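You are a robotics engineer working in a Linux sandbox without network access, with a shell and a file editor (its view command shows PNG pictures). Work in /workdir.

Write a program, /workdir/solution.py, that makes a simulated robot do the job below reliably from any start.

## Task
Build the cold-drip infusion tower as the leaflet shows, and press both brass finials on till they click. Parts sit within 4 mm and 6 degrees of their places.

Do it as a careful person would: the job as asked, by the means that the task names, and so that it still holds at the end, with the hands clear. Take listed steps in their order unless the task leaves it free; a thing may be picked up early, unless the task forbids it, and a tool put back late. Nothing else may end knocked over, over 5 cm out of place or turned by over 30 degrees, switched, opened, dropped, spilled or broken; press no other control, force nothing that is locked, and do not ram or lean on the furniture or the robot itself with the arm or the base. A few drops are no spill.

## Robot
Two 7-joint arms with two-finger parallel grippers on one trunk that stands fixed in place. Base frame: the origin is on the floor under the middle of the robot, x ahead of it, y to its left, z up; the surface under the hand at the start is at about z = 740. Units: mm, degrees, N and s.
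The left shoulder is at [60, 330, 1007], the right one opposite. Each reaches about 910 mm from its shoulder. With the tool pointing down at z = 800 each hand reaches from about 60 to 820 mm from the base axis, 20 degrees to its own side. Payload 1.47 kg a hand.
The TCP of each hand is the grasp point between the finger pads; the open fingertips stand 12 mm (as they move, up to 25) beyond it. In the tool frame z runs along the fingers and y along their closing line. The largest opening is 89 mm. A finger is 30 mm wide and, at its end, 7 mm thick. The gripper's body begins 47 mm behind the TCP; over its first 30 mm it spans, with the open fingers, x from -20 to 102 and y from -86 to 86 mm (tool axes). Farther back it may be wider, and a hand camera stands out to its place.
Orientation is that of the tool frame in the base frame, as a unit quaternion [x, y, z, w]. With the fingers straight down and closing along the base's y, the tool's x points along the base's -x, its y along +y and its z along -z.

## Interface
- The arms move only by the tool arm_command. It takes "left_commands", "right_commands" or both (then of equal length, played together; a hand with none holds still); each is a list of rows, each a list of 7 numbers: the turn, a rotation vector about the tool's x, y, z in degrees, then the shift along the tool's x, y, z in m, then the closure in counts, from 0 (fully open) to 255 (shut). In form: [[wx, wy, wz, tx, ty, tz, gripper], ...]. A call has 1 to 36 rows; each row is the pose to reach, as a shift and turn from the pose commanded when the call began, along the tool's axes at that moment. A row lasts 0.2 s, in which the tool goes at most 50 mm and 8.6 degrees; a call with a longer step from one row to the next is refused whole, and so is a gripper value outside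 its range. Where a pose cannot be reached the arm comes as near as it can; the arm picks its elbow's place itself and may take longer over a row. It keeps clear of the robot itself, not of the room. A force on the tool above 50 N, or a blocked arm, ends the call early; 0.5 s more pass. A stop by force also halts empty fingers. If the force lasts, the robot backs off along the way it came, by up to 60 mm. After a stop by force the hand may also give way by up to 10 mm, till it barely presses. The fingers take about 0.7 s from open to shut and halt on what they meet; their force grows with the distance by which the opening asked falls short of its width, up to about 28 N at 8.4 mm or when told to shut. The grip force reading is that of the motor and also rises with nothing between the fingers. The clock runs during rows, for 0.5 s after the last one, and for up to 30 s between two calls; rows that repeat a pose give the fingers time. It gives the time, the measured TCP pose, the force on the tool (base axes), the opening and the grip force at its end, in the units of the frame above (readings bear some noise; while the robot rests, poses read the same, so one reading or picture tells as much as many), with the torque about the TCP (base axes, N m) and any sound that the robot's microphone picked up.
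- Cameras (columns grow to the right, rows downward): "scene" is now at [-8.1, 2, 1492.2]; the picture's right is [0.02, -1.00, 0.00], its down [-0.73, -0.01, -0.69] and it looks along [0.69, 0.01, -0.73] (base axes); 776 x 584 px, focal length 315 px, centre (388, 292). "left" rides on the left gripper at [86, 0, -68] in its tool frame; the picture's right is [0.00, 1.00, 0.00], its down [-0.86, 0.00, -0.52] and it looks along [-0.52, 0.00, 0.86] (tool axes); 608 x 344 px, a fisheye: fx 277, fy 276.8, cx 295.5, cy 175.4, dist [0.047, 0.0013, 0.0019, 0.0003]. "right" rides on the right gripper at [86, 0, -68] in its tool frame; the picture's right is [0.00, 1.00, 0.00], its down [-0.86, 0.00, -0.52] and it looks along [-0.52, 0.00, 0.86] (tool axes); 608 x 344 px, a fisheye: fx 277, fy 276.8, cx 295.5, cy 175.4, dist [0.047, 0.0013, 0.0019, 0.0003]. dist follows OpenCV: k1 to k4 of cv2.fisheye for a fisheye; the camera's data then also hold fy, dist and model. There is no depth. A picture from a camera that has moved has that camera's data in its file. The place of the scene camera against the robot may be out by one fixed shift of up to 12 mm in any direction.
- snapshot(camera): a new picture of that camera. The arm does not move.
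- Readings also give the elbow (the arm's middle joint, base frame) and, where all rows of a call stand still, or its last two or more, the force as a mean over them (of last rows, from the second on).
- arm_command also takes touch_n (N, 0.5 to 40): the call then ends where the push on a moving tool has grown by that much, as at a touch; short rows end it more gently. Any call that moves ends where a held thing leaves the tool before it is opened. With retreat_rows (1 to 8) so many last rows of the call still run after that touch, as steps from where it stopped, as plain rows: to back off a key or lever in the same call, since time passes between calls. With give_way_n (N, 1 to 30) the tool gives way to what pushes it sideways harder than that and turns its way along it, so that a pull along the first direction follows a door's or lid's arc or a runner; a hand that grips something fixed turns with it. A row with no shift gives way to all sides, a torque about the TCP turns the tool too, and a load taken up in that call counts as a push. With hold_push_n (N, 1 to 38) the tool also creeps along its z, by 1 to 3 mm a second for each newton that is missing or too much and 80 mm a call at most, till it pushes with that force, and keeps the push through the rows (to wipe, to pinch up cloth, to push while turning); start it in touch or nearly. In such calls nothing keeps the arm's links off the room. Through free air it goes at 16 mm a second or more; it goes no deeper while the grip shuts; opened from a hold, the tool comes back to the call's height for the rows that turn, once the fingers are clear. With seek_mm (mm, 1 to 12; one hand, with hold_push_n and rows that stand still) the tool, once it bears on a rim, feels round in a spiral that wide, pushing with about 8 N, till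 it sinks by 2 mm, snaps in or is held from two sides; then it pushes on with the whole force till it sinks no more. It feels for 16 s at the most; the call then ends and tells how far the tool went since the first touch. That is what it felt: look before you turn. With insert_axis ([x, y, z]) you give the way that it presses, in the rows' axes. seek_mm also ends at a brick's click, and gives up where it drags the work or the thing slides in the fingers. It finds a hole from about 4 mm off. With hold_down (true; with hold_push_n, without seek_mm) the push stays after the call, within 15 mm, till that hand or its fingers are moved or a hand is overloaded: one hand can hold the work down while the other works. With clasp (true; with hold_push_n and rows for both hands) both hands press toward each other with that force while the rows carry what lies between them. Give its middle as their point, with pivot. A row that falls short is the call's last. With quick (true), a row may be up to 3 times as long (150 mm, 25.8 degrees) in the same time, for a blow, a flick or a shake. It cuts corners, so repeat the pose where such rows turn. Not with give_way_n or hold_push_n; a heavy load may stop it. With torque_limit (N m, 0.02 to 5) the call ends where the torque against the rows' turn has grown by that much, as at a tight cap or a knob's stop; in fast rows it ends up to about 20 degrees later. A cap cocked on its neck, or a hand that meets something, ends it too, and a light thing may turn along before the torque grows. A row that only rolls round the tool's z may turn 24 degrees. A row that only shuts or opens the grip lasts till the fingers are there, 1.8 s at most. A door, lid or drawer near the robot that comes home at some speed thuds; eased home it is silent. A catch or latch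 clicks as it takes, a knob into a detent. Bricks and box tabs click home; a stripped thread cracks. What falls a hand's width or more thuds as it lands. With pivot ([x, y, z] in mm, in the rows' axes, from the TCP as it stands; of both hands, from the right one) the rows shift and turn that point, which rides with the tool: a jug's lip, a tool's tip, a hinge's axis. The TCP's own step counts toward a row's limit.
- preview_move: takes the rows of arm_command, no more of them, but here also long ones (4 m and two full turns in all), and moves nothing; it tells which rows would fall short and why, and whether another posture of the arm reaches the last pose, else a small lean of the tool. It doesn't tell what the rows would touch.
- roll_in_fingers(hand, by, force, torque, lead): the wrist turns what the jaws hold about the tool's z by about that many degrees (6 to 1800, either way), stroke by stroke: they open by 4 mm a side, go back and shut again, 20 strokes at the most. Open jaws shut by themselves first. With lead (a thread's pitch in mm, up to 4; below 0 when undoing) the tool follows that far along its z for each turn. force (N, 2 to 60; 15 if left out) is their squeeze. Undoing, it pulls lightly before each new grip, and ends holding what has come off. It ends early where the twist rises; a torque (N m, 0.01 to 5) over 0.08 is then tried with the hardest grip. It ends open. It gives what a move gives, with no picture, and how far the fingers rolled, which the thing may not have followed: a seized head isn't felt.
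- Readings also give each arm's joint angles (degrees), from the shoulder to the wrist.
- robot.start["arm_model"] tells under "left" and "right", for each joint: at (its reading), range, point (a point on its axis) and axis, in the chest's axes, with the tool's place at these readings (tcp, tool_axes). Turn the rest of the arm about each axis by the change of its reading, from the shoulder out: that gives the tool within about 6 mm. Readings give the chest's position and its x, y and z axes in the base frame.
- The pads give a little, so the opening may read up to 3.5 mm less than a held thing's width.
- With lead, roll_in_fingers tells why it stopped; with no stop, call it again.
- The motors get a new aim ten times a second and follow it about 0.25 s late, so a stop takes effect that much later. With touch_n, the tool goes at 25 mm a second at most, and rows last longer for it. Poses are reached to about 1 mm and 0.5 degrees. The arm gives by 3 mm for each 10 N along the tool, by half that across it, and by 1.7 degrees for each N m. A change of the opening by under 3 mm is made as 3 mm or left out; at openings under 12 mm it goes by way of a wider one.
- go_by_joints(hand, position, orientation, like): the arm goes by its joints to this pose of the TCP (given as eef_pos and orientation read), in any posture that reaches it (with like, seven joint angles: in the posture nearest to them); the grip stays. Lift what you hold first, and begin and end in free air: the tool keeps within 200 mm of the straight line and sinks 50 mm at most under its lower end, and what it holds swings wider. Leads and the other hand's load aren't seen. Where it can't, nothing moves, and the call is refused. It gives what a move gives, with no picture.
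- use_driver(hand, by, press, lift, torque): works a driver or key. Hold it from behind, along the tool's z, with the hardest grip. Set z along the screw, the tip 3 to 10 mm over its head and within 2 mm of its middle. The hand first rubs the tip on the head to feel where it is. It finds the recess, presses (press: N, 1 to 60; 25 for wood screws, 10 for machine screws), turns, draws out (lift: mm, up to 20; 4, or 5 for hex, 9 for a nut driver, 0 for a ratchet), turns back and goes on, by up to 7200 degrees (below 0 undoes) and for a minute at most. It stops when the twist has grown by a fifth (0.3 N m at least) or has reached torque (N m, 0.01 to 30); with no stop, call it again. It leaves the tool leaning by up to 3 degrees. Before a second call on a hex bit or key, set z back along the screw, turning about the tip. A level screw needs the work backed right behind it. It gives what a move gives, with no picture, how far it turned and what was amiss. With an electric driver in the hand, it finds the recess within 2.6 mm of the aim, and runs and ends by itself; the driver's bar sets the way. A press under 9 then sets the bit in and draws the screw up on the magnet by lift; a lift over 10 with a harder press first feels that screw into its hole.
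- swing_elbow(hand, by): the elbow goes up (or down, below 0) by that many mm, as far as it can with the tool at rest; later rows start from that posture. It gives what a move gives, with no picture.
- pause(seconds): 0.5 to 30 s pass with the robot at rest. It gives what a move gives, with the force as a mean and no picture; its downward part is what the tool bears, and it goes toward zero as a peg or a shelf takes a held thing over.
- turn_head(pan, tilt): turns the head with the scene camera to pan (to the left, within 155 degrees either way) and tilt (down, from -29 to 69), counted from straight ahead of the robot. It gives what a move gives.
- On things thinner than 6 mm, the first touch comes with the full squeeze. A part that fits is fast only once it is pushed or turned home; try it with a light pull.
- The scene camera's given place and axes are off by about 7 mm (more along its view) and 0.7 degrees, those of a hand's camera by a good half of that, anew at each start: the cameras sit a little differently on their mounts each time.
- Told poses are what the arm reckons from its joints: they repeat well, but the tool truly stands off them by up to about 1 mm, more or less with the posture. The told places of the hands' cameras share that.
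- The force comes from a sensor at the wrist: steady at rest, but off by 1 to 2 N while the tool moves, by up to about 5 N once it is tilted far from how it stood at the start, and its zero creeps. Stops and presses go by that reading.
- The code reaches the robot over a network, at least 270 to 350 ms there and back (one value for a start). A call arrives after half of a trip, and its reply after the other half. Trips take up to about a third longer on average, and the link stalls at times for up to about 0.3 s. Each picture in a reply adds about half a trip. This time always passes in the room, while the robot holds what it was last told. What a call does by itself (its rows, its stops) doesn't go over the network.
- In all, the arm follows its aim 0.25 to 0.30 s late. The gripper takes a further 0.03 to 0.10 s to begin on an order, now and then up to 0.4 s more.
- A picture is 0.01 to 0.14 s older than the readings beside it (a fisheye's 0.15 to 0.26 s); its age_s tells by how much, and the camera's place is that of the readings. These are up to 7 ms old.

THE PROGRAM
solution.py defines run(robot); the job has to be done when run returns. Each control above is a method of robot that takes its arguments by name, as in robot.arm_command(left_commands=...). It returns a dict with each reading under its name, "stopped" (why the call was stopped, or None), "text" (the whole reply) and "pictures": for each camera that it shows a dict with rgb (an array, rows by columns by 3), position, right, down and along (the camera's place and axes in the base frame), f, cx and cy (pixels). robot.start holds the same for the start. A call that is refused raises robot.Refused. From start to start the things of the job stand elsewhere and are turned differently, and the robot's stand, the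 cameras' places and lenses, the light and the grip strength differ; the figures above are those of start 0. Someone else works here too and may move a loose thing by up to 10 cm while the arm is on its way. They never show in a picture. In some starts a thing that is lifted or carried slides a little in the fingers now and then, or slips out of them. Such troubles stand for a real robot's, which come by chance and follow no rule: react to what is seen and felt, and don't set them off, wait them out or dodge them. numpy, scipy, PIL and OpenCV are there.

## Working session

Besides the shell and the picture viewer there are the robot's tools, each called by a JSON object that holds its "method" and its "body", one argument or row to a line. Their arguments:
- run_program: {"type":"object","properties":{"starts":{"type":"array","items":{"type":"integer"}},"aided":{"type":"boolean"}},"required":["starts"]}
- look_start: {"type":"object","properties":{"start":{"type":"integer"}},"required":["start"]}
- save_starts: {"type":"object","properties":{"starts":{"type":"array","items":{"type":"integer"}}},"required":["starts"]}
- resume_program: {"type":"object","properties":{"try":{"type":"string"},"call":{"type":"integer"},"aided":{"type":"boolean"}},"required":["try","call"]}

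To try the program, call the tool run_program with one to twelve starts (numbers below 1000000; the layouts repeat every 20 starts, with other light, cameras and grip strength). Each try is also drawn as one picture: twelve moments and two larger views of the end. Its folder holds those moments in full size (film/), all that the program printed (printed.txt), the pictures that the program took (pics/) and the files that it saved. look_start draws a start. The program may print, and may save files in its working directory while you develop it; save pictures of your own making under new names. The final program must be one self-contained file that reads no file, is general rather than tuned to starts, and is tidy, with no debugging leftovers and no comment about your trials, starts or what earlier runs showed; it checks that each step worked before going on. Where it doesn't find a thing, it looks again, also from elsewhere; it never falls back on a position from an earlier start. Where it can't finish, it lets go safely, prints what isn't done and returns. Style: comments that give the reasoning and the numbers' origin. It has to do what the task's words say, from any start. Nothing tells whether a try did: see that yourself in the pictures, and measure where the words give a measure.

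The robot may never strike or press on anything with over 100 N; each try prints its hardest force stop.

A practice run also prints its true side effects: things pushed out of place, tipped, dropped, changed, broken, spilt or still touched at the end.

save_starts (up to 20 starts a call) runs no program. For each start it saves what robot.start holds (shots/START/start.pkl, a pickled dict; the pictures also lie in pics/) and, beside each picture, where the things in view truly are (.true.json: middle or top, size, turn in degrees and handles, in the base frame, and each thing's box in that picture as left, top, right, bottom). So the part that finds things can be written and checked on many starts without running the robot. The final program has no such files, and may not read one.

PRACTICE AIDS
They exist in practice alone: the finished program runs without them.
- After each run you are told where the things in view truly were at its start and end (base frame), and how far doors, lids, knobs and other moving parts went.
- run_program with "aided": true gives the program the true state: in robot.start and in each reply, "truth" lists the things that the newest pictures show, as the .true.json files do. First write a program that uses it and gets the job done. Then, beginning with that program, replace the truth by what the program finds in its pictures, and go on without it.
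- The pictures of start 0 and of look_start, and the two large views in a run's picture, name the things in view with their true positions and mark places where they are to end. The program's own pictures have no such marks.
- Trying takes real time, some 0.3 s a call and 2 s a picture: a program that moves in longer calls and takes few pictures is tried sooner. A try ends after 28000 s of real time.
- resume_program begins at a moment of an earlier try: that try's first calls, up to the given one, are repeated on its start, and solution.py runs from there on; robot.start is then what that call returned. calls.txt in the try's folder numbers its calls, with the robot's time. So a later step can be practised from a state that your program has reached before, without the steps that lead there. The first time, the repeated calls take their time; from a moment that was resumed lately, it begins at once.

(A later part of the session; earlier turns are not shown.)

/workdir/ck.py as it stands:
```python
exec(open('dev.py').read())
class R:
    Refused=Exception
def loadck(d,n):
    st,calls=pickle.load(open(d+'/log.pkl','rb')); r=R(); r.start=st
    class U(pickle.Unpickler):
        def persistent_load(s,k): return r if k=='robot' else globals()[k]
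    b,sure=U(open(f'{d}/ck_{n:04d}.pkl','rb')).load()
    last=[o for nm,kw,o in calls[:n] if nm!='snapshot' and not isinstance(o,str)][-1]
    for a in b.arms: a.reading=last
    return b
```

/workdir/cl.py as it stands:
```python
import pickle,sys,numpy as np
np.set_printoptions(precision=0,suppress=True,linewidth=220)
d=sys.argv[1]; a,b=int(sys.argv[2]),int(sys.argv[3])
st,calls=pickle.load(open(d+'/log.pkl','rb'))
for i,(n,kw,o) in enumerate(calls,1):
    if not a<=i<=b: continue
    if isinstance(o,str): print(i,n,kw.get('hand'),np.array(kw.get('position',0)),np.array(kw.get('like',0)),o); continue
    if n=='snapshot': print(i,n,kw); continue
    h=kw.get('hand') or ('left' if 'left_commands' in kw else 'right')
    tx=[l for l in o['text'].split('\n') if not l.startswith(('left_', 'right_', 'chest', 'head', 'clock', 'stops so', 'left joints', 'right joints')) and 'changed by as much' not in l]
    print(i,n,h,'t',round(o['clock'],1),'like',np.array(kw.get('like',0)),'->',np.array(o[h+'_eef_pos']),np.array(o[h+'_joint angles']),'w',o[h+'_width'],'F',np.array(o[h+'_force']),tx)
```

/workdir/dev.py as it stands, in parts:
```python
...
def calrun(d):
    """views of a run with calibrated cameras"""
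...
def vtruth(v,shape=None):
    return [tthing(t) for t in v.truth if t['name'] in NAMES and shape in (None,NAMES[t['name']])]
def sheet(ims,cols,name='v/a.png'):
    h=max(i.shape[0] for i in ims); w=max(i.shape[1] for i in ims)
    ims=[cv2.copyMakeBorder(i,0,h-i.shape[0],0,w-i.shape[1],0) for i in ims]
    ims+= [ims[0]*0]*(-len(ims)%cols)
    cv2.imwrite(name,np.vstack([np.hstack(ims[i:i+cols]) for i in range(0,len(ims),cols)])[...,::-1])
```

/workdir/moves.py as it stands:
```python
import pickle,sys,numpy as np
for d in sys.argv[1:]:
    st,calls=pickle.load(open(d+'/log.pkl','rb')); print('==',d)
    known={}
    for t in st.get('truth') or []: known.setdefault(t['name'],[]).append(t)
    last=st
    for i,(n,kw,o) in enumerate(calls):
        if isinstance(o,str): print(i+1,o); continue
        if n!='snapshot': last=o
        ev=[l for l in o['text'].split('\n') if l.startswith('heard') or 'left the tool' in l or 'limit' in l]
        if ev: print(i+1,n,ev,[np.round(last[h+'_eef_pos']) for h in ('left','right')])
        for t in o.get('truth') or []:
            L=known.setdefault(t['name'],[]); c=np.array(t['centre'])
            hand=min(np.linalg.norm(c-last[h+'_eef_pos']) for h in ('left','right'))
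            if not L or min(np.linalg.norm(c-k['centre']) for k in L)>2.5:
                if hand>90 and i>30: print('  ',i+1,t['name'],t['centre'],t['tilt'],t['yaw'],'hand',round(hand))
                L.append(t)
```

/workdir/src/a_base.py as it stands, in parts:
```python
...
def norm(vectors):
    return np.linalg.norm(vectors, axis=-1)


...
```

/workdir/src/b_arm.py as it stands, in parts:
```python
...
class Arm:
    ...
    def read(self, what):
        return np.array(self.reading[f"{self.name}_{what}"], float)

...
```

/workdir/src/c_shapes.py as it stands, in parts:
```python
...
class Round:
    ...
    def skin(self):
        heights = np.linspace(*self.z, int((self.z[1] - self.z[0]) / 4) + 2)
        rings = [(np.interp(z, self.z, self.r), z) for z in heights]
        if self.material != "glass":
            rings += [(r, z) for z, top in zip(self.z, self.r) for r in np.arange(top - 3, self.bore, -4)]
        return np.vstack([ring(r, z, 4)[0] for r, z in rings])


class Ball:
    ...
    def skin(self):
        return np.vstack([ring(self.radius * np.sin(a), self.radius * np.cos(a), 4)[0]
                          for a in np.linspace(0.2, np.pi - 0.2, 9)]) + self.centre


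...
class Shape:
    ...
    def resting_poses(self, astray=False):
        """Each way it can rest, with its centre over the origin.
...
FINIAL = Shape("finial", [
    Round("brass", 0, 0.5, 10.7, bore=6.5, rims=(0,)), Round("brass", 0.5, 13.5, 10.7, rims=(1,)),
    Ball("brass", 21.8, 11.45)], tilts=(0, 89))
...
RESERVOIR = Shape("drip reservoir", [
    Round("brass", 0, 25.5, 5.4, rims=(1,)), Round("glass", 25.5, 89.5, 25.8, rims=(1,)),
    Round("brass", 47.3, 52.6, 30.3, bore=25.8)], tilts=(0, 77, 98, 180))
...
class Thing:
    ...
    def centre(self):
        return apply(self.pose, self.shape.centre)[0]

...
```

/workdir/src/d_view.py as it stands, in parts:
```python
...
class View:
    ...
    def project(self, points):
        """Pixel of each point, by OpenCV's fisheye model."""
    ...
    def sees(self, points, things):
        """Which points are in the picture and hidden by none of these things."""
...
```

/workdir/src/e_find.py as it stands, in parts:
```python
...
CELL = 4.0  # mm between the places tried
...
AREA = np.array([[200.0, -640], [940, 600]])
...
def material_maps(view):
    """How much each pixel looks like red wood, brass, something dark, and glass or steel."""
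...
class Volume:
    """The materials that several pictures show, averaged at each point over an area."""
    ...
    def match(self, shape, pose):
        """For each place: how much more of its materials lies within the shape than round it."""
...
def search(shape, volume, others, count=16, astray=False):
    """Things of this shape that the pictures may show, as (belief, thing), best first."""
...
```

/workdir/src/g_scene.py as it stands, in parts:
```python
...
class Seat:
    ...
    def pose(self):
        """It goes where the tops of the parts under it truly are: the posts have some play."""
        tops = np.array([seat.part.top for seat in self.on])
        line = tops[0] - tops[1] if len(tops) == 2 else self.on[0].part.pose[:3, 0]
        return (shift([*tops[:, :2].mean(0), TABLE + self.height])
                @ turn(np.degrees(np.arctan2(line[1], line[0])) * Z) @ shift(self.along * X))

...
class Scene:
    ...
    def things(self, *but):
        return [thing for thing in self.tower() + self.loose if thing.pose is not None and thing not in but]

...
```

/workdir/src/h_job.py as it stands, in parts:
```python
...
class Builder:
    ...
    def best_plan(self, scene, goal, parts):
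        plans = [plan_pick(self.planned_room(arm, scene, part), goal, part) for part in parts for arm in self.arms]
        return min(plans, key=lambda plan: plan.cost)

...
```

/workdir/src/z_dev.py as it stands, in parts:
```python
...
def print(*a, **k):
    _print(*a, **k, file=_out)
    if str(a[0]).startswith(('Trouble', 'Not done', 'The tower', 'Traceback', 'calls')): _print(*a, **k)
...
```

```bash
cd /workdir; python3 cl.py runs/023_start77 288 297; grep -n "" runs/023_start63/dev.txt | cut -c1-190 | grep -A400 "PICK drip" | head -42; python3 moves.py runs/023_start63 | cut -c1-200 | tail -12; cat slides.py
```

```text
288 go_by_joints right t 706.4 like [ 26.   8.  10. 127. -30.  36.  74.] -> [497. -63. 877.] [ 24.   8.  12. 127. -31.  36.  74.] w 71.1 F [-0.  1.  0.] []
289 snapshot {'camera': 'right'}
290 arm_command right t 711.5 like 0 -> [516. -69. 821.] [ 24.  17.   8. 126. -38.  29.  79.] w 71.1 F [-0.  0.  0.] []
291 snapshot {'camera': 'right'}
292 arm_command right t 714.0 like 0 -> [516. -69. 822.] [ 24.  17.   8. 126. -38.  28.  79.] w 51.3 F [-0.  1.  1.] []
293 arm_command right t 716.1 like 0 -> [515. -69. 867.] [ 23.  11.  11. 126. -31.  34.  73.] w 50.9 F [-0.  0. -1.] []
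294 go_by_joints right t 718.1 like [ 21.  -4.  10. 108. -15.  61.  44.] -> [ 529.  -98. 1086.] [ 20.  -4.  11. 108. -15.  61.  44.] w 50.9 F [-1.  1. -1.] []
295 go_by_joints right t 719.9 like [ 19.  22.  10.  76. -13.  65.  28.] -> [ 658.  -59. 1088.] [ 19.  22.  11.  75. -14.  65.  28.] w 50.9 F [-1.  0. -1.] []
296 snapshot {'camera': 'right'}
297 go_by_joints right t 723.9 like [ 14.  -6.  10. 108.  10.  65. -24.] -> [ 507.  -95. 1091.] [ 10.  -6.  14. 108.  10.  65. -24.] w 50.9 F [-1.  0. -1.] []
194:PICK drip reservoir right 117.0 [45 42] [  6.  53.  10.  70.  35.  27. -63.] call 276
195:    route right 2 short [0.0, 0.0] ends [25. 25.] tried 11
196:   look 0.52 moved [1.5 0.7 0. ] False err[ 1.7 -0.7  0.8] lean 0.6/0
197:   near 0.2 moved [-0.1  0.   0. ] err[ 1.5 -0.6  0.8] lean 1.4/0 False
198:PICK drip reservoir right 118.0 [45 42] [  6.  53.  10.  69.  36.  27. -63.] call 283
199:   look 0.54 moved [-0.7 -0.4  0. ] False err[ 1.  -1.1  0.8] lean 0.6/0
200:   near 0.25 moved [0.3 0.  0. ] err[ 1.2 -1.1  0.8] lean 0.8/0 False
201:   grip 51.5 [-0.  -0.  -0.1  0.8 -0.5 -0.9]
202:PLACE 38.0 330 [ 32.  -2.  10. 115. -34.  34.  51.] call 290
203:    route right 2 short [0.0, 0.0] ends [25. 14.] tried 17
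204:   held 0.42 [ 0.7  6.3  0.2 -8.1  0.1  9.5] before err[-0.3 -0.2 -0.6] lean 0.4/1 after err[  2.8   0.8 -12.9] lean 6.0/1
205:   base 0.52 err[ 0.2 -1.6  0. ] lean 0.0/0 dyaw 0.4
206:   on ring shelf 0.5 err[ 1.3 -1.7 -0. ] lean 0.0/0 dyaw -0.0
207:PLACE 20.0 345 [ 29.  -2.  10. 112. -11.  36.  17.] call 293
208:   held 0.38 [ 0.8 -0.3  0.2  1.5  0.8 -0.1] before err[  1.9   0.3 -12.3] lean 0.2/7 after err[  3.    0.4 -11.3] lean 1.1/7
209:   base 0.61 err[ 0.4 -1.1  0. ] lean 0.0/0 dyaw -0.0
210:   on ring shelf 0.54 err[ 0.8 -1.6 -0. ] lean 0.0/0 dyaw -0.0
211:   over (0, 0) [0.3 0.2 0. ] 
212:   down 7.4 True [0.6 0.8 1.2] 51.1 []
213:   set drip reservoir 0.29 [-3.1 -2.5  0.   4.  -1.8 -0.6] err[ -0.1  -3.1 -13.2] lean 4.0/24
214:PICK wooden lid left 91.0 [300  10] [49. 36. 10. 92. -7. 43.  1.] call 300
215:    route left 2 short [0.0, 0.0] ends [25. 25.] tried 7
216:   look 0.81 moved [1.4 0.6 0. ] False err[ 1.4 -0.6  0.7] lean 0.7/0
217:   near 0.62 moved [ 0.1 -0.7 -0. ] err[ 1.6 -1.4  0.6] lean 0.4/0 False
218:   grip 18.9 [-0.1 -0.4 -0.3 -0.8 -0.2 -1.1]
219:PLACE 31.0 30 [20.  5. 10. 93. -1. 72. -1.] call 309
220:    route left 2 short [0.0, 0.0] ends [25.  20.8] tried 21
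221:   held 0.64 [-0.2 -0.2 -0.  -0.4 -0.6  0.1] before err[ 1.1 -1.2  0.2] lean 0.3/0 after err[ 1.  -0.5  0.1] lean 0.5/0
222:   base 0.83 err[ 0.1 -1.1  0. ] lean 0.0/0 dyaw 0.2
223:   on drip reservoir 0.26 err[ -2.1  -4.5 -12.6] lean 0.8/24
224:   over (0, 0) [-1.5 -2.5 10.1] 
225:   down 23.1 True [-1.6  0.3  1.9] 18.3 []
226:   held 0.64 [ 0.8 14.7  0.1 -0.1 -0.5 -0.7] before err[-0.5  0.9 -1.2] lean 0.8/17 after err[ 1.7  0.4 -0.2] lean 15.6/17
227:   short 24.6
228:PLACE 46.0 105 [23. 21. 10. 70.  2. 90. 76.] call 316
229:   held 0.65 [ 0.7  1.7 -0.   0.2  0.1 -0.2] before err[ 0.6  0.5 -1. ] lean 0.3/3 after err[ 0.9  0.8 -0.9] lean 1.6/3
230:   base 0.63 err[ 0.1 -0.6  0. ] lean 0.0/0 dyaw 0.2
231:   on drip reservoir 0.26 err[ -4.   -0.3 -12.6] lean 0.6/24
232:   over (0, 0) [-0.6 -2.3 13.6] 
233:   down 24.4 True [-0.6 -0.2  0.3] 18.9 []
234:   held 0.64 [-0.3  0.6  0.   0.1  0.7 -0.8] before err[-0.3  2.  -1. ] lean 0.7/1 after err[ 0.4  1.6 -0.2] lean 1.4/1
235:   short 25.2
   334 long post [625.0, 51.0, 833.0] 4 170.0 hand 259
   334 short post [629.0, 58.0, 949.0] 6 154.0 hand 151
   334 ring shelf [564.0, 55.0, 895.0] 4 179.0 hand 188
   334 short post [501.0, 61.0, 949.0] 6 153.0 hand 147
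   334 ring shelf [566.0, 63.0, 979.0] 7 -1.0 hand 105
   334 infusion chamber [563.0, 54.0, 877.0] 4 -57.0 hand 206
   334 steel filter [562.0, 54.0, 890.0] 4 57.0 hand 193
   334 brass finial [630.0, 64.0, 1002.0] 6 -23.0 hand 108
   334 brass finial [502.0, 67.0, 1002.0] 6 131.0 hand 101
   343 wooden lid [412.0, -248.0, 753.0] 0 169.0 hand 92
   344 wooden lid [399.0, -299.0, 753.0] 0 168.0 hand 120
   379 concentrates sign [647.0, -445.0, 766.0] 0 -90.0 hand 110
import pickle,sys,numpy as np
from scipy.spatial.transform import Rotation as R
np.set_printoptions(precision=1,suppress=True,linewidth=200)
for d in sys.argv[1:]:
    st,calls=pickle.load(open(d+'/log.pkl','rb')); last=st; held={}; seen=[]; out=[]
    def pose(o,h): return np.array(o[h+'_eef_pos']),R.from_quat(o[h+'_orientation']).as_matrix()
    for i,(n,kw,o) in enumerate(calls):
        if isinstance(o,str): continue
        if n!='snapshot': last=o
        T=o.get('truth') or []
        for h in ('left','right'):
            p,M=pose(last,h); w=last[h+'_width']; rows=kw.get(h+'_commands')
            if rows and rows[-1][6]==255 and h not in held and w>5:
                t=min(T or seen,key=lambda t:np.linalg.norm(np.array(t['centre'])-p)); held[h]=[t['name'],M.T@(np.array(t['centre'])-p),t['tilt'],i+1,w,np.zeros(3)]
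            elif rows and rows[-1][6]!=255 and h in held: del held[h]
            elif h in held:
                nm,c0,t0,i0,w0,prev=held[h]; c=[t for t in T if t['name']==nm]
                if w<3: out.append(f'   {i+1} {nm} OUT  (grasp {i0})'); del held[h]; continue
                if c:
                    t=min(c,key=lambda t:np.linalg.norm(np.array(t['centre'])-p)); dl=M.T@(np.array(t['centre'])-p)-c0
                    if 1.9<np.linalg.norm(dl-prev)<60: out.append(f'   {i+1} {n[:4]} {nm} grasp {i0} tool {dl-prev} world {M@(dl-prev)} tilt {t0}->{t["tilt"]} w {w0}->{w} z {p[2]:.0f}'); held[h][5]=dl
        if T: seen=T
    print(d); print('\n'.join(out))
```

```bash
cd /workdir && for s in 60 62 72 78; do echo == $s; grep -n -B6 "^Trouble" runs/023_start$s/dev.txt | cut -c1-170; done | head -120
```

```text
== 60
89-   down -0.3 True [-0.3 -0.4  0.2] 21.5 []
90-   set long post 0.83 [-0.  -0.2  0.   0.8  0.  -1.1] err[-0.1 -0.5 -0.6] lean 0.2/0
91-PICK ring shelf right 54.0 [-30   0] [51. 50. 10. 68. -9. 63. -8.] call 104
92-   look 0.73 moved [ 0.7 -0.1  0. ] False err[0.5 0.1 0. ] lean 0.0/0 dyaw -0.4
93-   near 0.53 moved [ 0.1 -0.4  0. ] err[ 0.5 -0.3  0. ] lean 0.0/0 dyaw -0.5 False
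94-   grip 75.1 [-0.1  0.1 -0.1  1.1 -0.5 -0.5]
95:Trouble: the right arm was stopped in row 6 (right hand): the held thing left the tool; the commanded pose is now the measured one.
96-PLACE 25.0 0 [49. 45. 10. 80. -8. 56. -8.] call 113
97:Trouble: the ring shelf has slipped out of the fingers.
--
173-   set short post 0.68 [ 0.1 -0.6  0.  -0.2  0.5 -0.3] err[ 0.4 -1.  -0.8] lean 0.6/0
174-PICK ring shelf left 90.0 [210   0] [-13.  19.  10. 119.  -5.  42. -47.] call 229
175-    route left 2 short [0.0, 0.0] ends [25.  18.9] tried 9
176-   look 0.71 moved [ 1.1 -2.7 -0. ] False err[ 1.5 -2.  -0. ] lean 0.0/0 dyaw 0.3
177-   near 0.71 moved [ 0.   0.9 -0. ] err[ 1.6 -1.1 -0. ] lean 0.0/0 dyaw 0.4 False
178-   grip 75.1 [-0.1  0.   0.1  1.2  0.6 -0.3]
179:Trouble: the left arm was stopped in row 6 (left hand): the held thing left the tool; the commanded pose is now the measured one.
180-PLACE 54.0 0 [-16.  19.  10. 123.  -5.  39. -49.] call 237
181:Trouble: the ring shelf has slipped out of the fingers.
--
259-SPOT inf 113.11035049346756 [[  0.9  -0.3   0.2]
260- [439.  214.9 759.4]]
261-PICK drip reservoir right 87.0 [ -4. 140.] [-34.  39.  10.  85.   5.  38. -31.] call 355
262-   look 0.28 moved [-1.1 -2.9 -0.1] True err[  -6.  -612.8   35.3] lean 117.1/0 (old)
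263-   near 0.25 moved [ 3.7 -0.2  0.8] err[  -2.3 -613.    36.1] lean 118.1/0 (old) False
264-   grip 0.0 [ 0.1 -0.  -0.2 -0.8  0.3  0.5]
265:Trouble: the fingers did not close on the drip reservoir.
--
297-   held 0.64 [ 0.  -1.2 -0.   2.   0.9 -1. ] before err[-0.6  0.3  0.8] lean 0.1/1 after err[1.4 0.5 1.7] lean 1.1/1
298-   base 0.59 err[0.6 0.1 0. ] lean 0.0/0 dyaw -0.7
299-   on drip reservoir 0.62 err[ 1.2 -0.4  0.4] lean 0.6/0
300-   over (0, 0) [ 0.2 -1.2 -0.3] 
301-   down 1.0 True [-0.8 -0.1  0.7] 18.8 []
302-   set wooden lid 0.71 [-0.2  1.2 -0.  -1.6  3.4 -6.2] err[-2.8 -2.1 -5.6] lean 1.2/0
303:Trouble: the wooden lid does not seem to sit in its place.
== 62
177-PICK drip reservoir right 114.0 [180. -75.] [-41.  21.  10. 119.  12.  27. -43.] call 244
178-   look 0.65 moved [34.1 -3.8 -2.2] False err[ -89.8 -279.3  -14.6] lean 78.8/0 (old)
179-SPOT 395.8476177730037 334.64310791923145 [[   0.7    0.6    0.2]
180- [ 446.6 -248.   759.4]]
181-PICK drip reservoir right 315.0 [-0. 75.] [-30.  54.  10.  56. -10.  74. -21.] call 247
182-   look 0.13 moved [-139.8  -15.4   19.9] True err[-229.6 -294.7    5.3] lean 26.1/0 (old)
183:Trouble: the drip reservoir is not where it was seen.
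== 72
137-   set short post 0.64 [-0.5  0.4 -0.  -0.1 -0.3  0.8] err[-1.9  0.2  0.3] lean 0.7/0
138-PICK ring shelf right 122.0 [-30  15] [ 57.  21.  10. 122. -19.  25.  33.] call 199
139-    route right 2 short [0.0, 0.0] ends [25. 25.] tried 52
140-   look 0.59 moved [0.8 1.6 0. ] False err[-0.3  1.2  0. ] lean 0.0/0 dyaw 0.4
141-   near 0.49 moved [-0.4 -0.3  0. ] err[-0.7  0.9  0. ] lean 0.0/0 dyaw 0.7 False
142-   grip 75.1 [-0.  -0.   0.3  0.7  0.7  0.3]
143:Trouble: the right arm was stopped in row 6 (right hand): the held thing left the tool; the commanded pose is now the measured one.
144-PLACE 29.0 0 [ 57.  21.  10. 124. -21.  22.  36.] call 209
145:Trouble: the ring shelf has slipped out of the fingers.
== 78
207-SPOT inf 122.35471826734492 [[  -0.2    1.     0.2]
208- [ 467.6 -402.9  759.4]]
209-PICK drip reservoir right 100.0 [-11. 125.] [-27.  52.  10.  63.  -8.  61. -15.] call 275
210-   look 0.37 moved [-3.4  1.6 -3.4] True err[  73.3 -167.6  -12.7] lean 125.3/0 (old)
211-SPOT inf inf [[   0.     0.     1. ]
212- [ 561.8 -113.4  936.7]]
213:Trouble: no grasp brings the drip reservoir to its place.
--
235-PICK drip reservoir right 103.0 [180. -75.] [-39.  27.  10. 110.  10.  28. -39.] call 318
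236-   look 0.59 moved [33.9 -3.1 -3.1] False err[  72.4 -206.8  -14.7] lean 77.9/0 (old)
237-SPOT 489.0030638520626 435.4307422949694 [[  0.8   0.6  -0.1]
238- [426.1  31.5 778. ]]
239-PICK drip reservoir right 415.0 [-0. 90.] [-33.  46.  10.  75.  -2.  49. -25.] call 321
240-   look 0.23 moved [-4.3  2.7  2.4] False err[  68.1 -204.1  -12.3] lean 105.0/0 (old)
241:Trouble: the drip reservoir is not where it was seen.
--
251-   set finial 0.45 [ 1.5  0.3 -0.  -1.5 -0.5 -0.5] err[ 0.6 -0.3  1. ] lean 1.5/0
252-   set finial 0.51 [-0.9 -0.1  0.  -0.6 -0.2 -1.4] err[0.4 0.3 0.1] lean 0.9/0
253-  survey wooden lid [0.47, 0.23, 0.23] [True] err[-0.9  0.2  0.6] lean 0.2/0
254-  survey drip reservoir [0.04, 0.04, 0.03] [] err[  65.2 -158.1   14.8] lean 76.2/0 (old)
255-PICK drip reservoir right 108.0 [ 0. 80.] [-27.  47.  10.  66.  -7.  65. -18.] call 355
256-   look 0.24 moved [-4.  -0.9 -6.6] True err[  61.2 -159.     8.2] lean 73.9/0 (old)
257:Trouble: the drip reservoir is not where it was seen.
--
275-PICK drip reservoir right 188.0 [-0. 80.] [-30.  55.  10.  56.  -7.  65. -21.] call 392
276-   look 0.36 moved [ 5.4 34.2  9.7] True err[  79.  -172.4   -4.8] lean 121.7/0 (old)
277-SPOT inf 436.4534341453685 [[  -0.2    1.    -0.1]
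278- [ 467.7 -403.6  778. ]]
279-PICK drip reservoir right 416.0 [  3. 140.] [-31.  40.  10.  90.   1.  33. -22.] call 395
280-   look 0.22 moved [ 5.4  0.4 13.6] True err[  84.4 -171.9    8.8] lean 115.9/0 (old)
281:Trouble: the drip reservoir is not where it was seen.
--
296-SPOT inf 164.70703645648325 [[ -0.7  -0.6   0.2]
297- [553.4 148.  759.4]]
298-PICK drip reservoir right 145.0 [180. -80.] [-39.  27.  10. 112.  15.  23. -43.] call 431
299-   look 0.59 moved [-14.8  37.4   0.1] False err[  25.1 -166.5  -12.1] lean 95.6/0 (old)
300-SPOT inf inf [[   0.     0.     1. ]
301- [ 561.9 -112.9  936.7]]
302:Trouble: no grasp brings the drip reservoir to its place.
```

```bash
cd /workdir; python3 slides.py runs/020_* runs/022_* runs/023_* 2>&1 | cut -c1-200 | grep -v '^$' | head -120; for s in 60 62 78; do grep -n "survey drip" runs/023_start$s/dev.txt | cut -c1-150; done
```

```text
runs/020_start40
runs/020_start41
   178 arm_ ring shelf grasp 173 tool [-1.9 -0.6  0.2] world [ 1.4  1.5 -0.2] tilt 0->1 w 75.2->75.2 z 1020
runs/020_start42
   183 brass finial OUT  (grasp 180)
runs/020_start43
runs/020_start44
runs/020_start45
   273 snap brass finial grasp 270 tool [-2.8  0.  -0.6] world [ 1.1  2.3 -1.4] tilt 89->89 w 22.8->22.8 z 815
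   274 arm_ brass finial grasp 270 tool [ 2.3 -0.3  1.2] world [-0.9 -2.4  0.7] tilt 89->89 w 22.8->22.8 z 796
runs/020_start46
runs/020_start47
   86 go_b ring shelf grasp 83 tool [ 0.2 -0.1  2.5] world [ 0.7  0.4 -2.4] tilt 0->2 w 75.2->74.4 z 961
   102 snap infusion chamber grasp 98 tool [-0.1  1.9  0.4] world [ 0.8 -1.8 -0.4] tilt 0->1 w 51.6->51.6 z 1026
   103 arm_ infusion chamber grasp 98 tool [ 0.2 -2.6 -0.1] world [-0.9  2.4  0.1] tilt 0->1 w 51.6->51.6 z 1007
runs/020_start48
runs/020_start49
   180 brass finial OUT  (grasp 179)
runs/022_start50
   39 catch flask OUT  (grasp 37)
   117 go_b brass finial grasp 114 tool [ 1.   1.5 -0.7] world [-0.5  1.5  1. ] tilt 88->88 w 22.7->22.3 z 810
runs/022_start51
runs/022_start52
   92 snap long post grasp 88 tool [-0.7 -1.6  0.9] world [ 0.5  1.6 -0.9] tilt 0->1 w 21.3->21.3 z 927
   317 snap brass finial grasp 253 tool [-1.7 -0.4  0.8] world [-1.7 -0.8 -0.5] tilt 89->99 w 22.8->22.8 z 804
   324 arm_ brass finial grasp 253 tool [ 1.6  0.8 -0.9] world [1.8 0.5 0.6] tilt 89->99 w 22.8->22.8 z 785
runs/022_start53
   124 go_b brass finial grasp 60 tool [ 0.5  0.5 -2.1] world [-0.1 -0.5  2.1] tilt 89->92 w 22.7->22.7 z 1140
runs/022_start54
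   46 go_b catch flask grasp 44 tool [-0.2  0.1  3.3] world [-0.4 -0.2 -3.3] tilt 0->2 w 55.2->54.4 z 983
runs/022_start55
   394 snap wooden lid grasp 390 tool [-0.3  0.5  1.8] world [-0.1 -0.6 -1.8] tilt 0->0 w 18.3->18.3 z 1089
runs/022_start56
runs/022_start57
   224 snap short post grasp 220 tool [-0.7 -0.1  1.8] world [-0.2  0.3 -1.9] tilt 0->0 w 21.6->21.6 z 1007
   373 arm_ brass finial grasp 331 tool [ 1.4 -0.8 -1.4] world [-1.2  0.7  1.6] tilt 89->18 w 22.8->22.1 z 1019
   382 go_b brass finial grasp 331 tool [-1.9  0.6  0.1] world [-1.3  1.5 -0.3] tilt 89->102 w 22.8->22.1 z 1083
   431 go_b brass finial grasp 331 tool [ 1.4 -0.5 -1.7] world [0.8 1.3 1.7] tilt 89->101 w 22.8->21.6 z 801
runs/022_start58
   76 arm_ long post grasp 71 tool [-0.5 -0.5  3.5] world [ 0.1  0.7 -3.5] tilt 0->0 w 20.8->21.3 z 908
   294 snap brass finial grasp 232 tool [ 1.   0.6 -1.6] world [1.3 0.4 1.4] tilt 89->98 w 22.7->22.4 z 802
   392 arm_ brass finial grasp 232 tool [15.4  1.1 12.7] world [ 10.2   7.1 -15.7] tilt 89->85 w 22.7->21.6 z 779
   442 arm_ brass finial grasp 436 tool [-1.6  0.6  0.9] world [ 0.5  1.  -1.7] tilt 89->1 w 22.7->22.7 z 1013
   485 go_b wooden lid grasp 483 tool [-0.3  0.6 -2.3] world [-0.1 -0.7  2.3] tilt 0->1 w 18.1->18.1 z 1112
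runs/022_start59
   168 snap ring shelf grasp 164 tool [-0.2 -1.9 -1. ] world [1.  1.6 1. ] tilt 0->0 w 75.9->75.9 z 1038
runs/023_start60
   52 arm_ long post grasp 51 tool [ 0.3  0.  33.5] world [  0.    0.  -33.5] tilt 0->0 w 21.5->11.6 z 933
   54 go_b long post grasp 51 tool [ 2.7 -3.  -1.3] world [3.7 1.3 1.4] tilt 0->5 w 21.5->11.9 z 937
   56 arm_ long post grasp 51 tool [-11.5   0.6  -7.1] world [-10.4   4.8   7.2] tilt 0->8 w 21.5->12.5 z 929
   57 arm_ long post grasp 51 tool [-0.4  1.9  0.3] world [-1.2 -1.5 -0.3] tilt 0->9 w 21.5->11.6 z 929
   60 go_b long post grasp 51 tool [ 7.3  0.  -0.1] world [ 6.5 -3.5  0.7] tilt 0->3 w 21.5->11.6 z 930
   62 arm_ long post grasp 51 tool [-12.7  -1.   -1.1] world [-10.8   6.9   0.2] tilt 0->10 w 21.5->11.6 z 929
   66 go_b long post grasp 51 tool [10.3  0.3  1.1] world [ 9.  -5.1  0.2] tilt 0->3 w 21.5->11.6 z 930
   68 arm_ long post grasp 51 tool [-12.1  -0.1  -1.7] world [-10.7   5.8   0.5] tilt 0->11 w 21.5->11.6 z 929
   71 arm_ long post grasp 51 tool [-1.8  0.8 -0.2] world [-2.   0.2 -0. ] tilt 0->12 w 21.5->11.6 z 929
   72 go_b long post grasp 51 tool [15.9 -0.6  2.5] world [14.5 -7.  -0.5] tilt 0->3 w 21.5->11.6 z 931
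   74 arm_ long post grasp 51 tool [-11.2   0.5  -1.8] world [-10.2   4.9   0.6] tilt 0->9 w 21.5->11.6 z 929
   78 go_b long post grasp 51 tool [10.   0.   1.3] world [ 8.8 -4.8  0.2] tilt 0->3 w 21.5->11.6 z 930
   80 go_b long post grasp 51 tool [ 2.7 -0.3  0.2] world [ 2.5 -1.  -0.1] tilt 0->1 w 21.5->11.6 z 938
   113 arm_ ring shelf grasp 112 tool [-3.5 -5.9 44.4] world [ -6.7  -1.2 -44.4] tilt 0->0 w 75.1->52.8 z 804
   114 ring shelf OUT  (grasp 112)
   193 arm_ steel filter grasp 187 tool [-1.9  0.4 -0.1] world [-1.4 -1.3  0.1] tilt 0->0 w 13.6->13.6 z 1031
   237 arm_ ring shelf grasp 236 tool [-1.6  3.4 46.5] world [ -3.4  -1.2 -46.5] tilt 0->0 w 75.1->43.5 z 805
   238 ring shelf OUT  (grasp 236)
   300 go_b brass finial grasp 297 tool [1.6 0.9 1. ] world [ 0.4 -1.3  1.6] tilt 89->1 w 22.9->22.9 z 1044
   407 go_b drip reservoir grasp 404 tool [-3.1  0.2  6. ] world [-0.7  0.4 -6.7] tilt 0->3 w 51.6->50.8 z 1089
runs/023_start61
runs/023_start62
   54 go_b long post grasp 51 tool [1.6 0.8 0.7] world [ 0.8 -1.6 -0.7] tilt 1->1 w 21.6->21.6 z 927
   90 arm_ ring shelf grasp 84 tool [1.4 1.9 0.2] world [-1.6 -1.6 -0.2] tilt 0->0 w 76.0->76.0 z 908
   192 snap brass finial grasp 187 tool [-2.  -0.5 -0.5] world [-0.1  0.7 -2. ] tilt 89->2 w 22.8->22.8 z 1041
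   193 arm_ brass finial grasp 187 tool [2.1 0.1 1. ] world [ 0.8 -0.7  2.1] tilt 89->2 w 22.8->22.8 z 1021
   224 go_b brass finial grasp 221 tool [-1.5  0.8 -1.2] world [-0.8 -1.2 -1.5] tilt 89->1 w 22.8->22.8 z 1069
runs/023_start63
   39 catch flask OUT  (grasp 37)
   162 arm_ steel filter grasp 156 tool [-2.2  0.5 -0.2] world [-1.9  1.2  0.1] tilt 0->0 w 13.6->13.6 z 948
   313 arm_ wooden lid grasp 308 tool [ 2.4 -1.1 -1.3] world [ 2.3 -0.1  1.7] tilt 0->17 w 18.9->18.3 z 1084
   330 snap wooden lid grasp 308 tool [-0.6  1.9 -1.2] world [ 1.  -1.7  1.3] tilt 0->2 w 18.9->18.3 z 1087
   338 go_b wooden lid grasp 308 tool [ 1.7 -0.9  0.3] world [ 1.6  0.9 -0.5] tilt 0->2 w 18.9->18.3 z 824
   339 snap wooden lid grasp 308 tool [-1.8 -0.   1.3] world [-2. -0. -1.] tilt 0->2 w 18.9->18.3 z 824
   340 arm_ wooden lid grasp 308 tool [ 1.6 -0.1 -1.7] world [1.8 0.1 1.4] tilt 0->1 w 18.9->18.3 z 804
runs/023_start65
runs/023_start66
runs/023_start70
runs/023_start72
   60 go_b brass finial grasp 57 tool [0.5 2.2 0.8] world [-2.1 -0.8 -0.8] tilt 89->89 w 22.8->22.8 z 810
   128 snap ring shelf grasp 124 tool [-1.8 -1.2 -0.4] world [0.1 2.2 0.4] tilt 0->0 w 75.1->75.1 z 957
   130 arm_ ring shelf grasp 124 tool [1.6 1.7 0.5] world [-0.6 -2.3 -0.5] tilt 0->0 w 75.1->75.1 z 908
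   209 arm_ ring shelf grasp 208 tool [-9.2  1.8 44.1] world [  3.1   0.6 -45. ] tilt 0->0 w 75.1->45.9 z 807
   210 ring shelf OUT  (grasp 208)
   257 snap ring shelf grasp 252 tool [1.5 0.4 1.1] world [-0.6  1.7 -0.7] tilt 0->0 w 75.1->75.1 z 1040
runs/023_start73
runs/023_start76
runs/023_start77
   167 go_b ring shelf grasp 164 tool [-1.1  1.7  0. ] world [-1.9  0.4 -0.6] tilt 0->1 w 75.2->75.2 z 1043
   260 go_b brass finial grasp 258 tool [-1.5 -1.4 -1.1] world [-0.2  1.3  1.9] tilt 89->97 w 22.8->22.8 z 1183
   261 go_b brass finial grasp 258 tool [3.2 2.2 0.8] world [ 1.5 -1.8  3.2] tilt 89->1 w 22.8->22.8 z 1040
   293 arm_ drip reservoir grasp 292 tool [-8.2  0.5 21.6] world [ -0.4  -0.4 -23.1] tilt 1->0 w 51.3->50.9 z 867
runs/023_start78
   88 go_b long post grasp 85 tool [-0.3  0.4  2.9] world [-0.5 -0.  -2.9] tilt 0->0 w 20.6->21.3 z 927
   122 arm_ ring shelf grasp 117 tool [-0.  -0.3  4.1] world [-0.1  0.3 -4.1] tilt 0->1 w 75.2->74.5 z 939
13:  survey drip reservoir [0.21, 0.1, 0.07] [True] err[-0.4  0.5  0.7] lean 0.1/0
112:  survey drip reservoir [0.2, 0.07, 0.07] [True] err[-0.3  0.6  0.7] lean 0.2/0
194:  survey drip reservoir [0.1, 0.1, 0.09] [] err[ -18.  -612.3  -14.8] lean 76.4/0 (old)
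278:  survey drip reservoir [0.16, 0.1, 0.07] [True] err[-0.   0.6  0.7] lean 0.1/0
13:  survey drip reservoir [0.08, 0.07, 0.06] [] err[-123.9 -275.5  -12.4] lean 92.1/0 (old)
197:  survey drip reservoir [0.12, 0.08, 0.05] [] err[ 0.1 -0.6  2.2] lean 2.8/0
13:  survey drip reservoir [0.09, 0.08, 0.08] [] err[  72.  -204.3  -14.7] lean 75.8/0 (old)
227:  survey drip reservoir [0.07, 0.06, 0.04] [] err[  39.5 -203.3  -12.3] lean 100.7/0 (old)
254:  survey drip reservoir [0.04, 0.04, 0.03] [] err[  65.2 -158.1   14.8] lean 76.2/0 (old)
270:  survey drip reservoir [0.04, 0.03, 0.03] [] err[  38.2 -196.9  -12.4] lean 95.4/0 (old)
295:  survey drip reservoir [0.03, 0.03, 0.03] [] err[  39.9 -203.9  -12.2] lean 101.6/0 (old)
315:  survey drip reservoir [0.14, 0.03, 0.03] [] err[-0.  -0.5  0.8] lean 0.1/0
```

```bash
cd /workdir && export OMP_NUM_THREADS=1 OPENBLAS_NUM_THREADS=1 && cat t21.py; cat > t31.py <<'E'
exec(open('dev.py').read())
ims=[]
for s in (78,62):
    V,cams=calrun(f'runs/023_start{s}')
    r=next(t for v in V[:14] for t in vtruth(v,RESERVOIR)); print(s,r.centre)
    for v in V[:14]:
        if v.sees(r.skin[::20],[]).mean()>.5:
            c=v.project(r.centre[None])[0]; x0,y0=int(c[0])-40,int(c[1])-40
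            M=np.array([[1.,0,-x0],[0,1,-y0]])
            a=cv2.warpAffine(v.picture['rgb'],M,(80,80)); m=cv2.warpAffine((material_maps(v)[...,[0,1,3]]*255).astype('u1'),M,(80,80))
            ims.append(cv2.resize(np.vstack([a,m]),None,fx=2,fy=2,interpolation=cv2.INTER_CUBIC))
    ims+=[ims[0]*0]*(-len(ims)%7)
    vol=Volume(V[:14]); sc=vol.match(RESERVOIR,RESERVOIR.resting_poses()[0]); k=((r.centre[:2]-AREA[0])/CELL).round().astype(int)
    print('score at truth',sc[k[0]-2:k[0]+3,k[1]-2:k[1]+3].max(),'max',sc.max())
    print([(round(b,2),t.centre.round(),round(t.lean),np.round(t.note,2)) for b,t in search(RESERVOIR,vol,[],16)][:6])
sheet(ims,7)
E
python3 -u t31.py
```

```text
exec(open('dev.py').read())
def dev_err(th):
    c=[t for t in TT if t.shape is th.shape]
    t=min(c,key=lambda t:norm(t.centre-th.centre)); return f'err{(th.centre-t.centre).round(1)} lean {th.lean:.0f}/{t.lean:.0f}'+(' <<<<<<' if norm(th.centre-t.centre)>5 or abs(th.lean-t.lean)>10 else '')
import builtins
for d in sys.argv[1:]:
    n=int(d.split('start')[1]); TT=truth(n); V,cams=loadrun(d); V=V[:14]; sw=[[v for v in V if v.hand==h] for h in SIDE]
    for o in sw: learn_cast(o)
    L=[]; print=lambda *a,**k:L.append(' '.join(map(str,a))); S=Scene(); t0=time.time()
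    try: S.update(sw)
    except Trouble as e: L.append(str(e)+'<<<<')
    print=builtins.print
    print(d,round(time.time()-t0),'s base',S.base and dev_err(S.base),'wall',S.wall,len(S.clutter),'\n'.join(['']+[l for l in L if '<<<<' in l or l.startswith('  base')]))
78 [ 615.   -412.    784.75]
score at truth 0.14305072 max 0.19976428
[(np.float64(0.09), array([ 687., -616.,  769.]), 76, array([0.38, 0.31])), (np.float64(0.08), array([ 654., -617.,  772.]), 99, array([0.35, 0.3 ])), (np.float64(0.06), array([ 688., -575.,  769.]), 73, array([0.35, 0.29])), (np.float64(0.04), array([ 688., -554.,  769.]), 70, array([0.27, 0.23])), (np.float64(0.04), array([ 654., -568.,  772.]), 97, array([0.32, 0.25])), (np.float64(0.04), array([ 667., -624.,  769.]), 77, array([0.31, 0.13]))]
62 [ 728.   -337.    784.75]
score at truth 0.1398493 max 0.20583114
[(np.float64(0.08), array([ 604., -612.,  772.]), 92, array([0.39, 0.31])), (np.float64(0.07), array([ 639., -618.,  769.]), 77, array([0.35, 0.25])), (np.float64(0.04), array([ 606., -571.,  771.]), 98, array([0.33, 0.27])), (np.float64(0.03), array([ 615., -615.,  772.]), 98, array([0.33, 0.17])), (np.float64(0.03), array([ 586., -622.,  772.]), 98, array([0.29, 0.1 ])), (np.float64(0.03), array([ 616., -628.,  770.]), 77, array([0.31, 0.13]))]
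```

View /workdir/v/a.png

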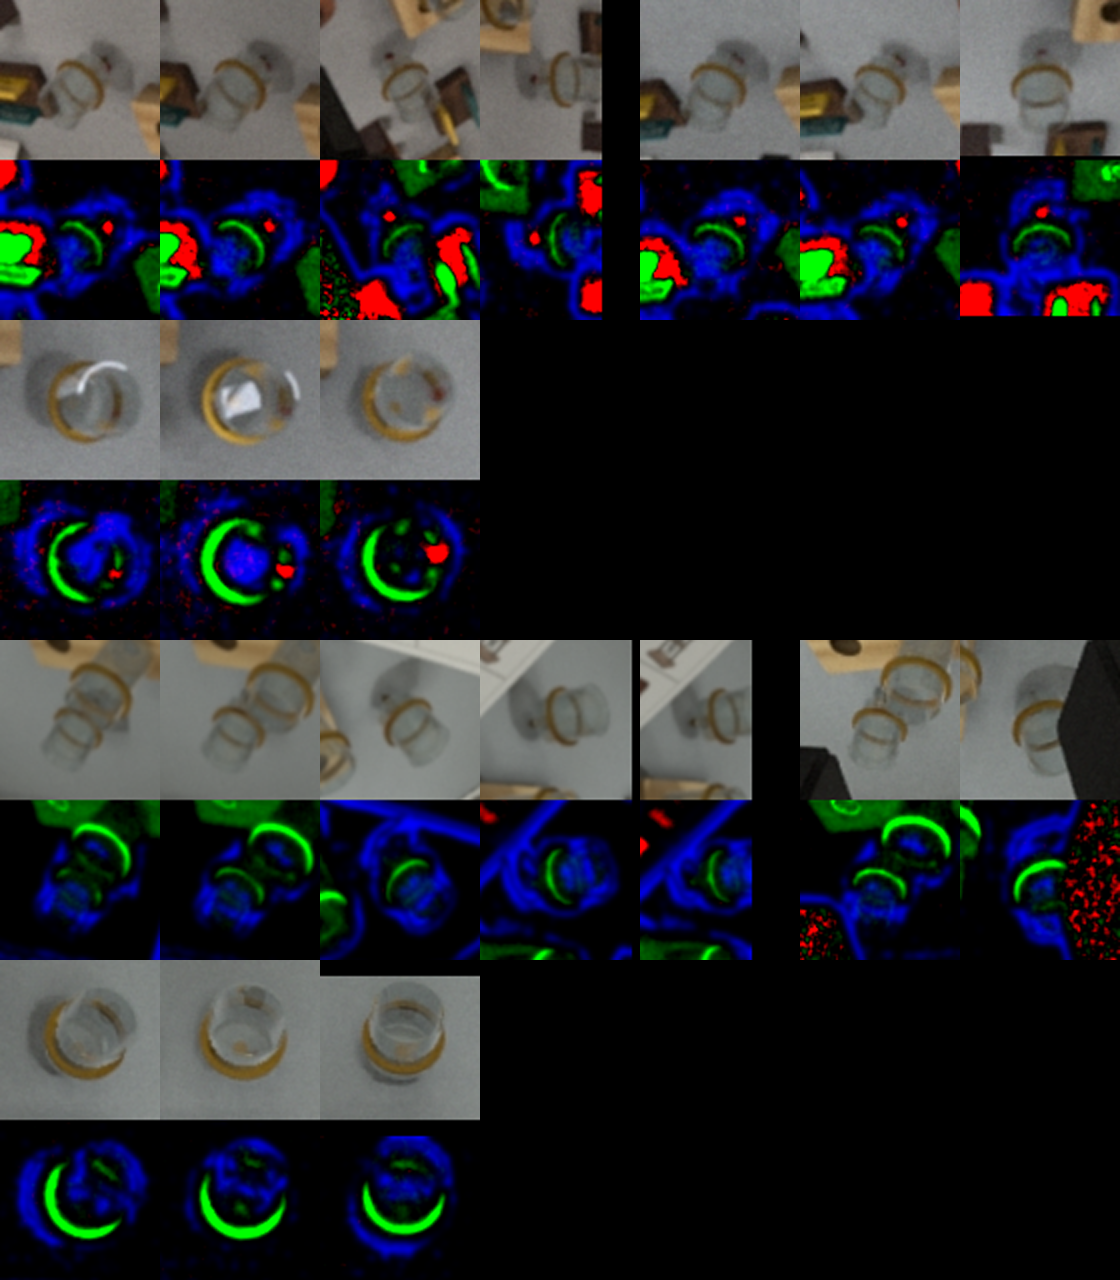

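```bash
cd /workdir && export OMP_NUM_THREADS=1 OPENBLAS_NUM_THREADS=1 && ls runs/023_start77/ck* | tr '\n' ' '; cat > t32.py <<'E'
exec(open('ck.py').read())
ims=[]
for d,n in (('runs/023_start76',225),('runs/023_start77',217)):
    b=loadck(d,n); S=b.scene; seat=next(s for s in S.seats if s.pending); f=[p for p in S.loose if p.shape is FINIAL][0]
    print(d,f.centre,f.pose[:3,2],'seat',seat.pose[:3,3])
    near=S.clutter[norm(S.clutter[:,:2]-f.centre[:2])<120]; print('clutter near',len(near), near.min(0) if len(near) else '', near.max(0) if len(near) else '')
    print('plan',b.best_plan(S,seat,[f]).cost)
    keep=S.clutter; S.clutter=keep[norm(keep[:,:2]-f.centre[:2])>120]; print('plan without near clutter',b.best_plan(S,seat,[f]).cost); S.clutter=keep
    im=np.full((760,1240,3),255,'u1')
    for P,c in ((S.clutter,None),(np.vstack([t.skin for t in S.things()]),(0,0,255))):
        for p in P[np.argsort(P[:,2])]: cv2.circle(im,(int(600-p[1]),int(950-p[0])),2,c or (int(min(255,(p[2]-740)*1.5)),160,0),-1)
    ims.append(im[::,::])
sheet(ims,1)
E
python3 -u t32.py
```

```text
runs/023_start77/ck_0000.pkl runs/023_start77/ck_0044.pkl runs/023_start77/ck_0060.pkl runs/023_start77/ck_0077.pkl runs/023_start77/ck_0095.pkl runs/023_start77/ck_0110.pkl runs/023_start77/ck_0125.pkl runs/023_start77/ck_0141.pkl runs/023_start77/ck_0157.pkl runs/023_start77/ck_0173.pkl runs/023_start77/ck_0180.pkl runs/023_start77/ck_0183.pkl runs/023_start77/ck_0202.pkl runs/023_start77/ck_0217.pkl runs/023_start77/ck_0268.pkl runs/023_start77/ck_0285.pkl runs/023_start77/ck_0296.pkl runs/023_start77/ck_0336.pkl runs/023_start77/ck_0369.pkl runs/023_start77/ck_0404.pkl runs/023_start76 [ 640.61 -120.34  751.32] [-0.85 -0.53  0.02] seat [306.61 -38.35 986.  ]
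clutter near 843 [ 688.49 -227.58  740.07] [757.1  -24.45 848.89]
plan inf
plan without near clutter inf
runs/023_start77 [445.12  92.76 751.16] [-0.6  -0.8   0.02] seat [ 723.22 -111.87  986.  ]
clutter near 155 [420.56  76.   740.32] [553.73 205.34 822.4 ]
plan inf
plan without near clutter 139.6434513972368
```

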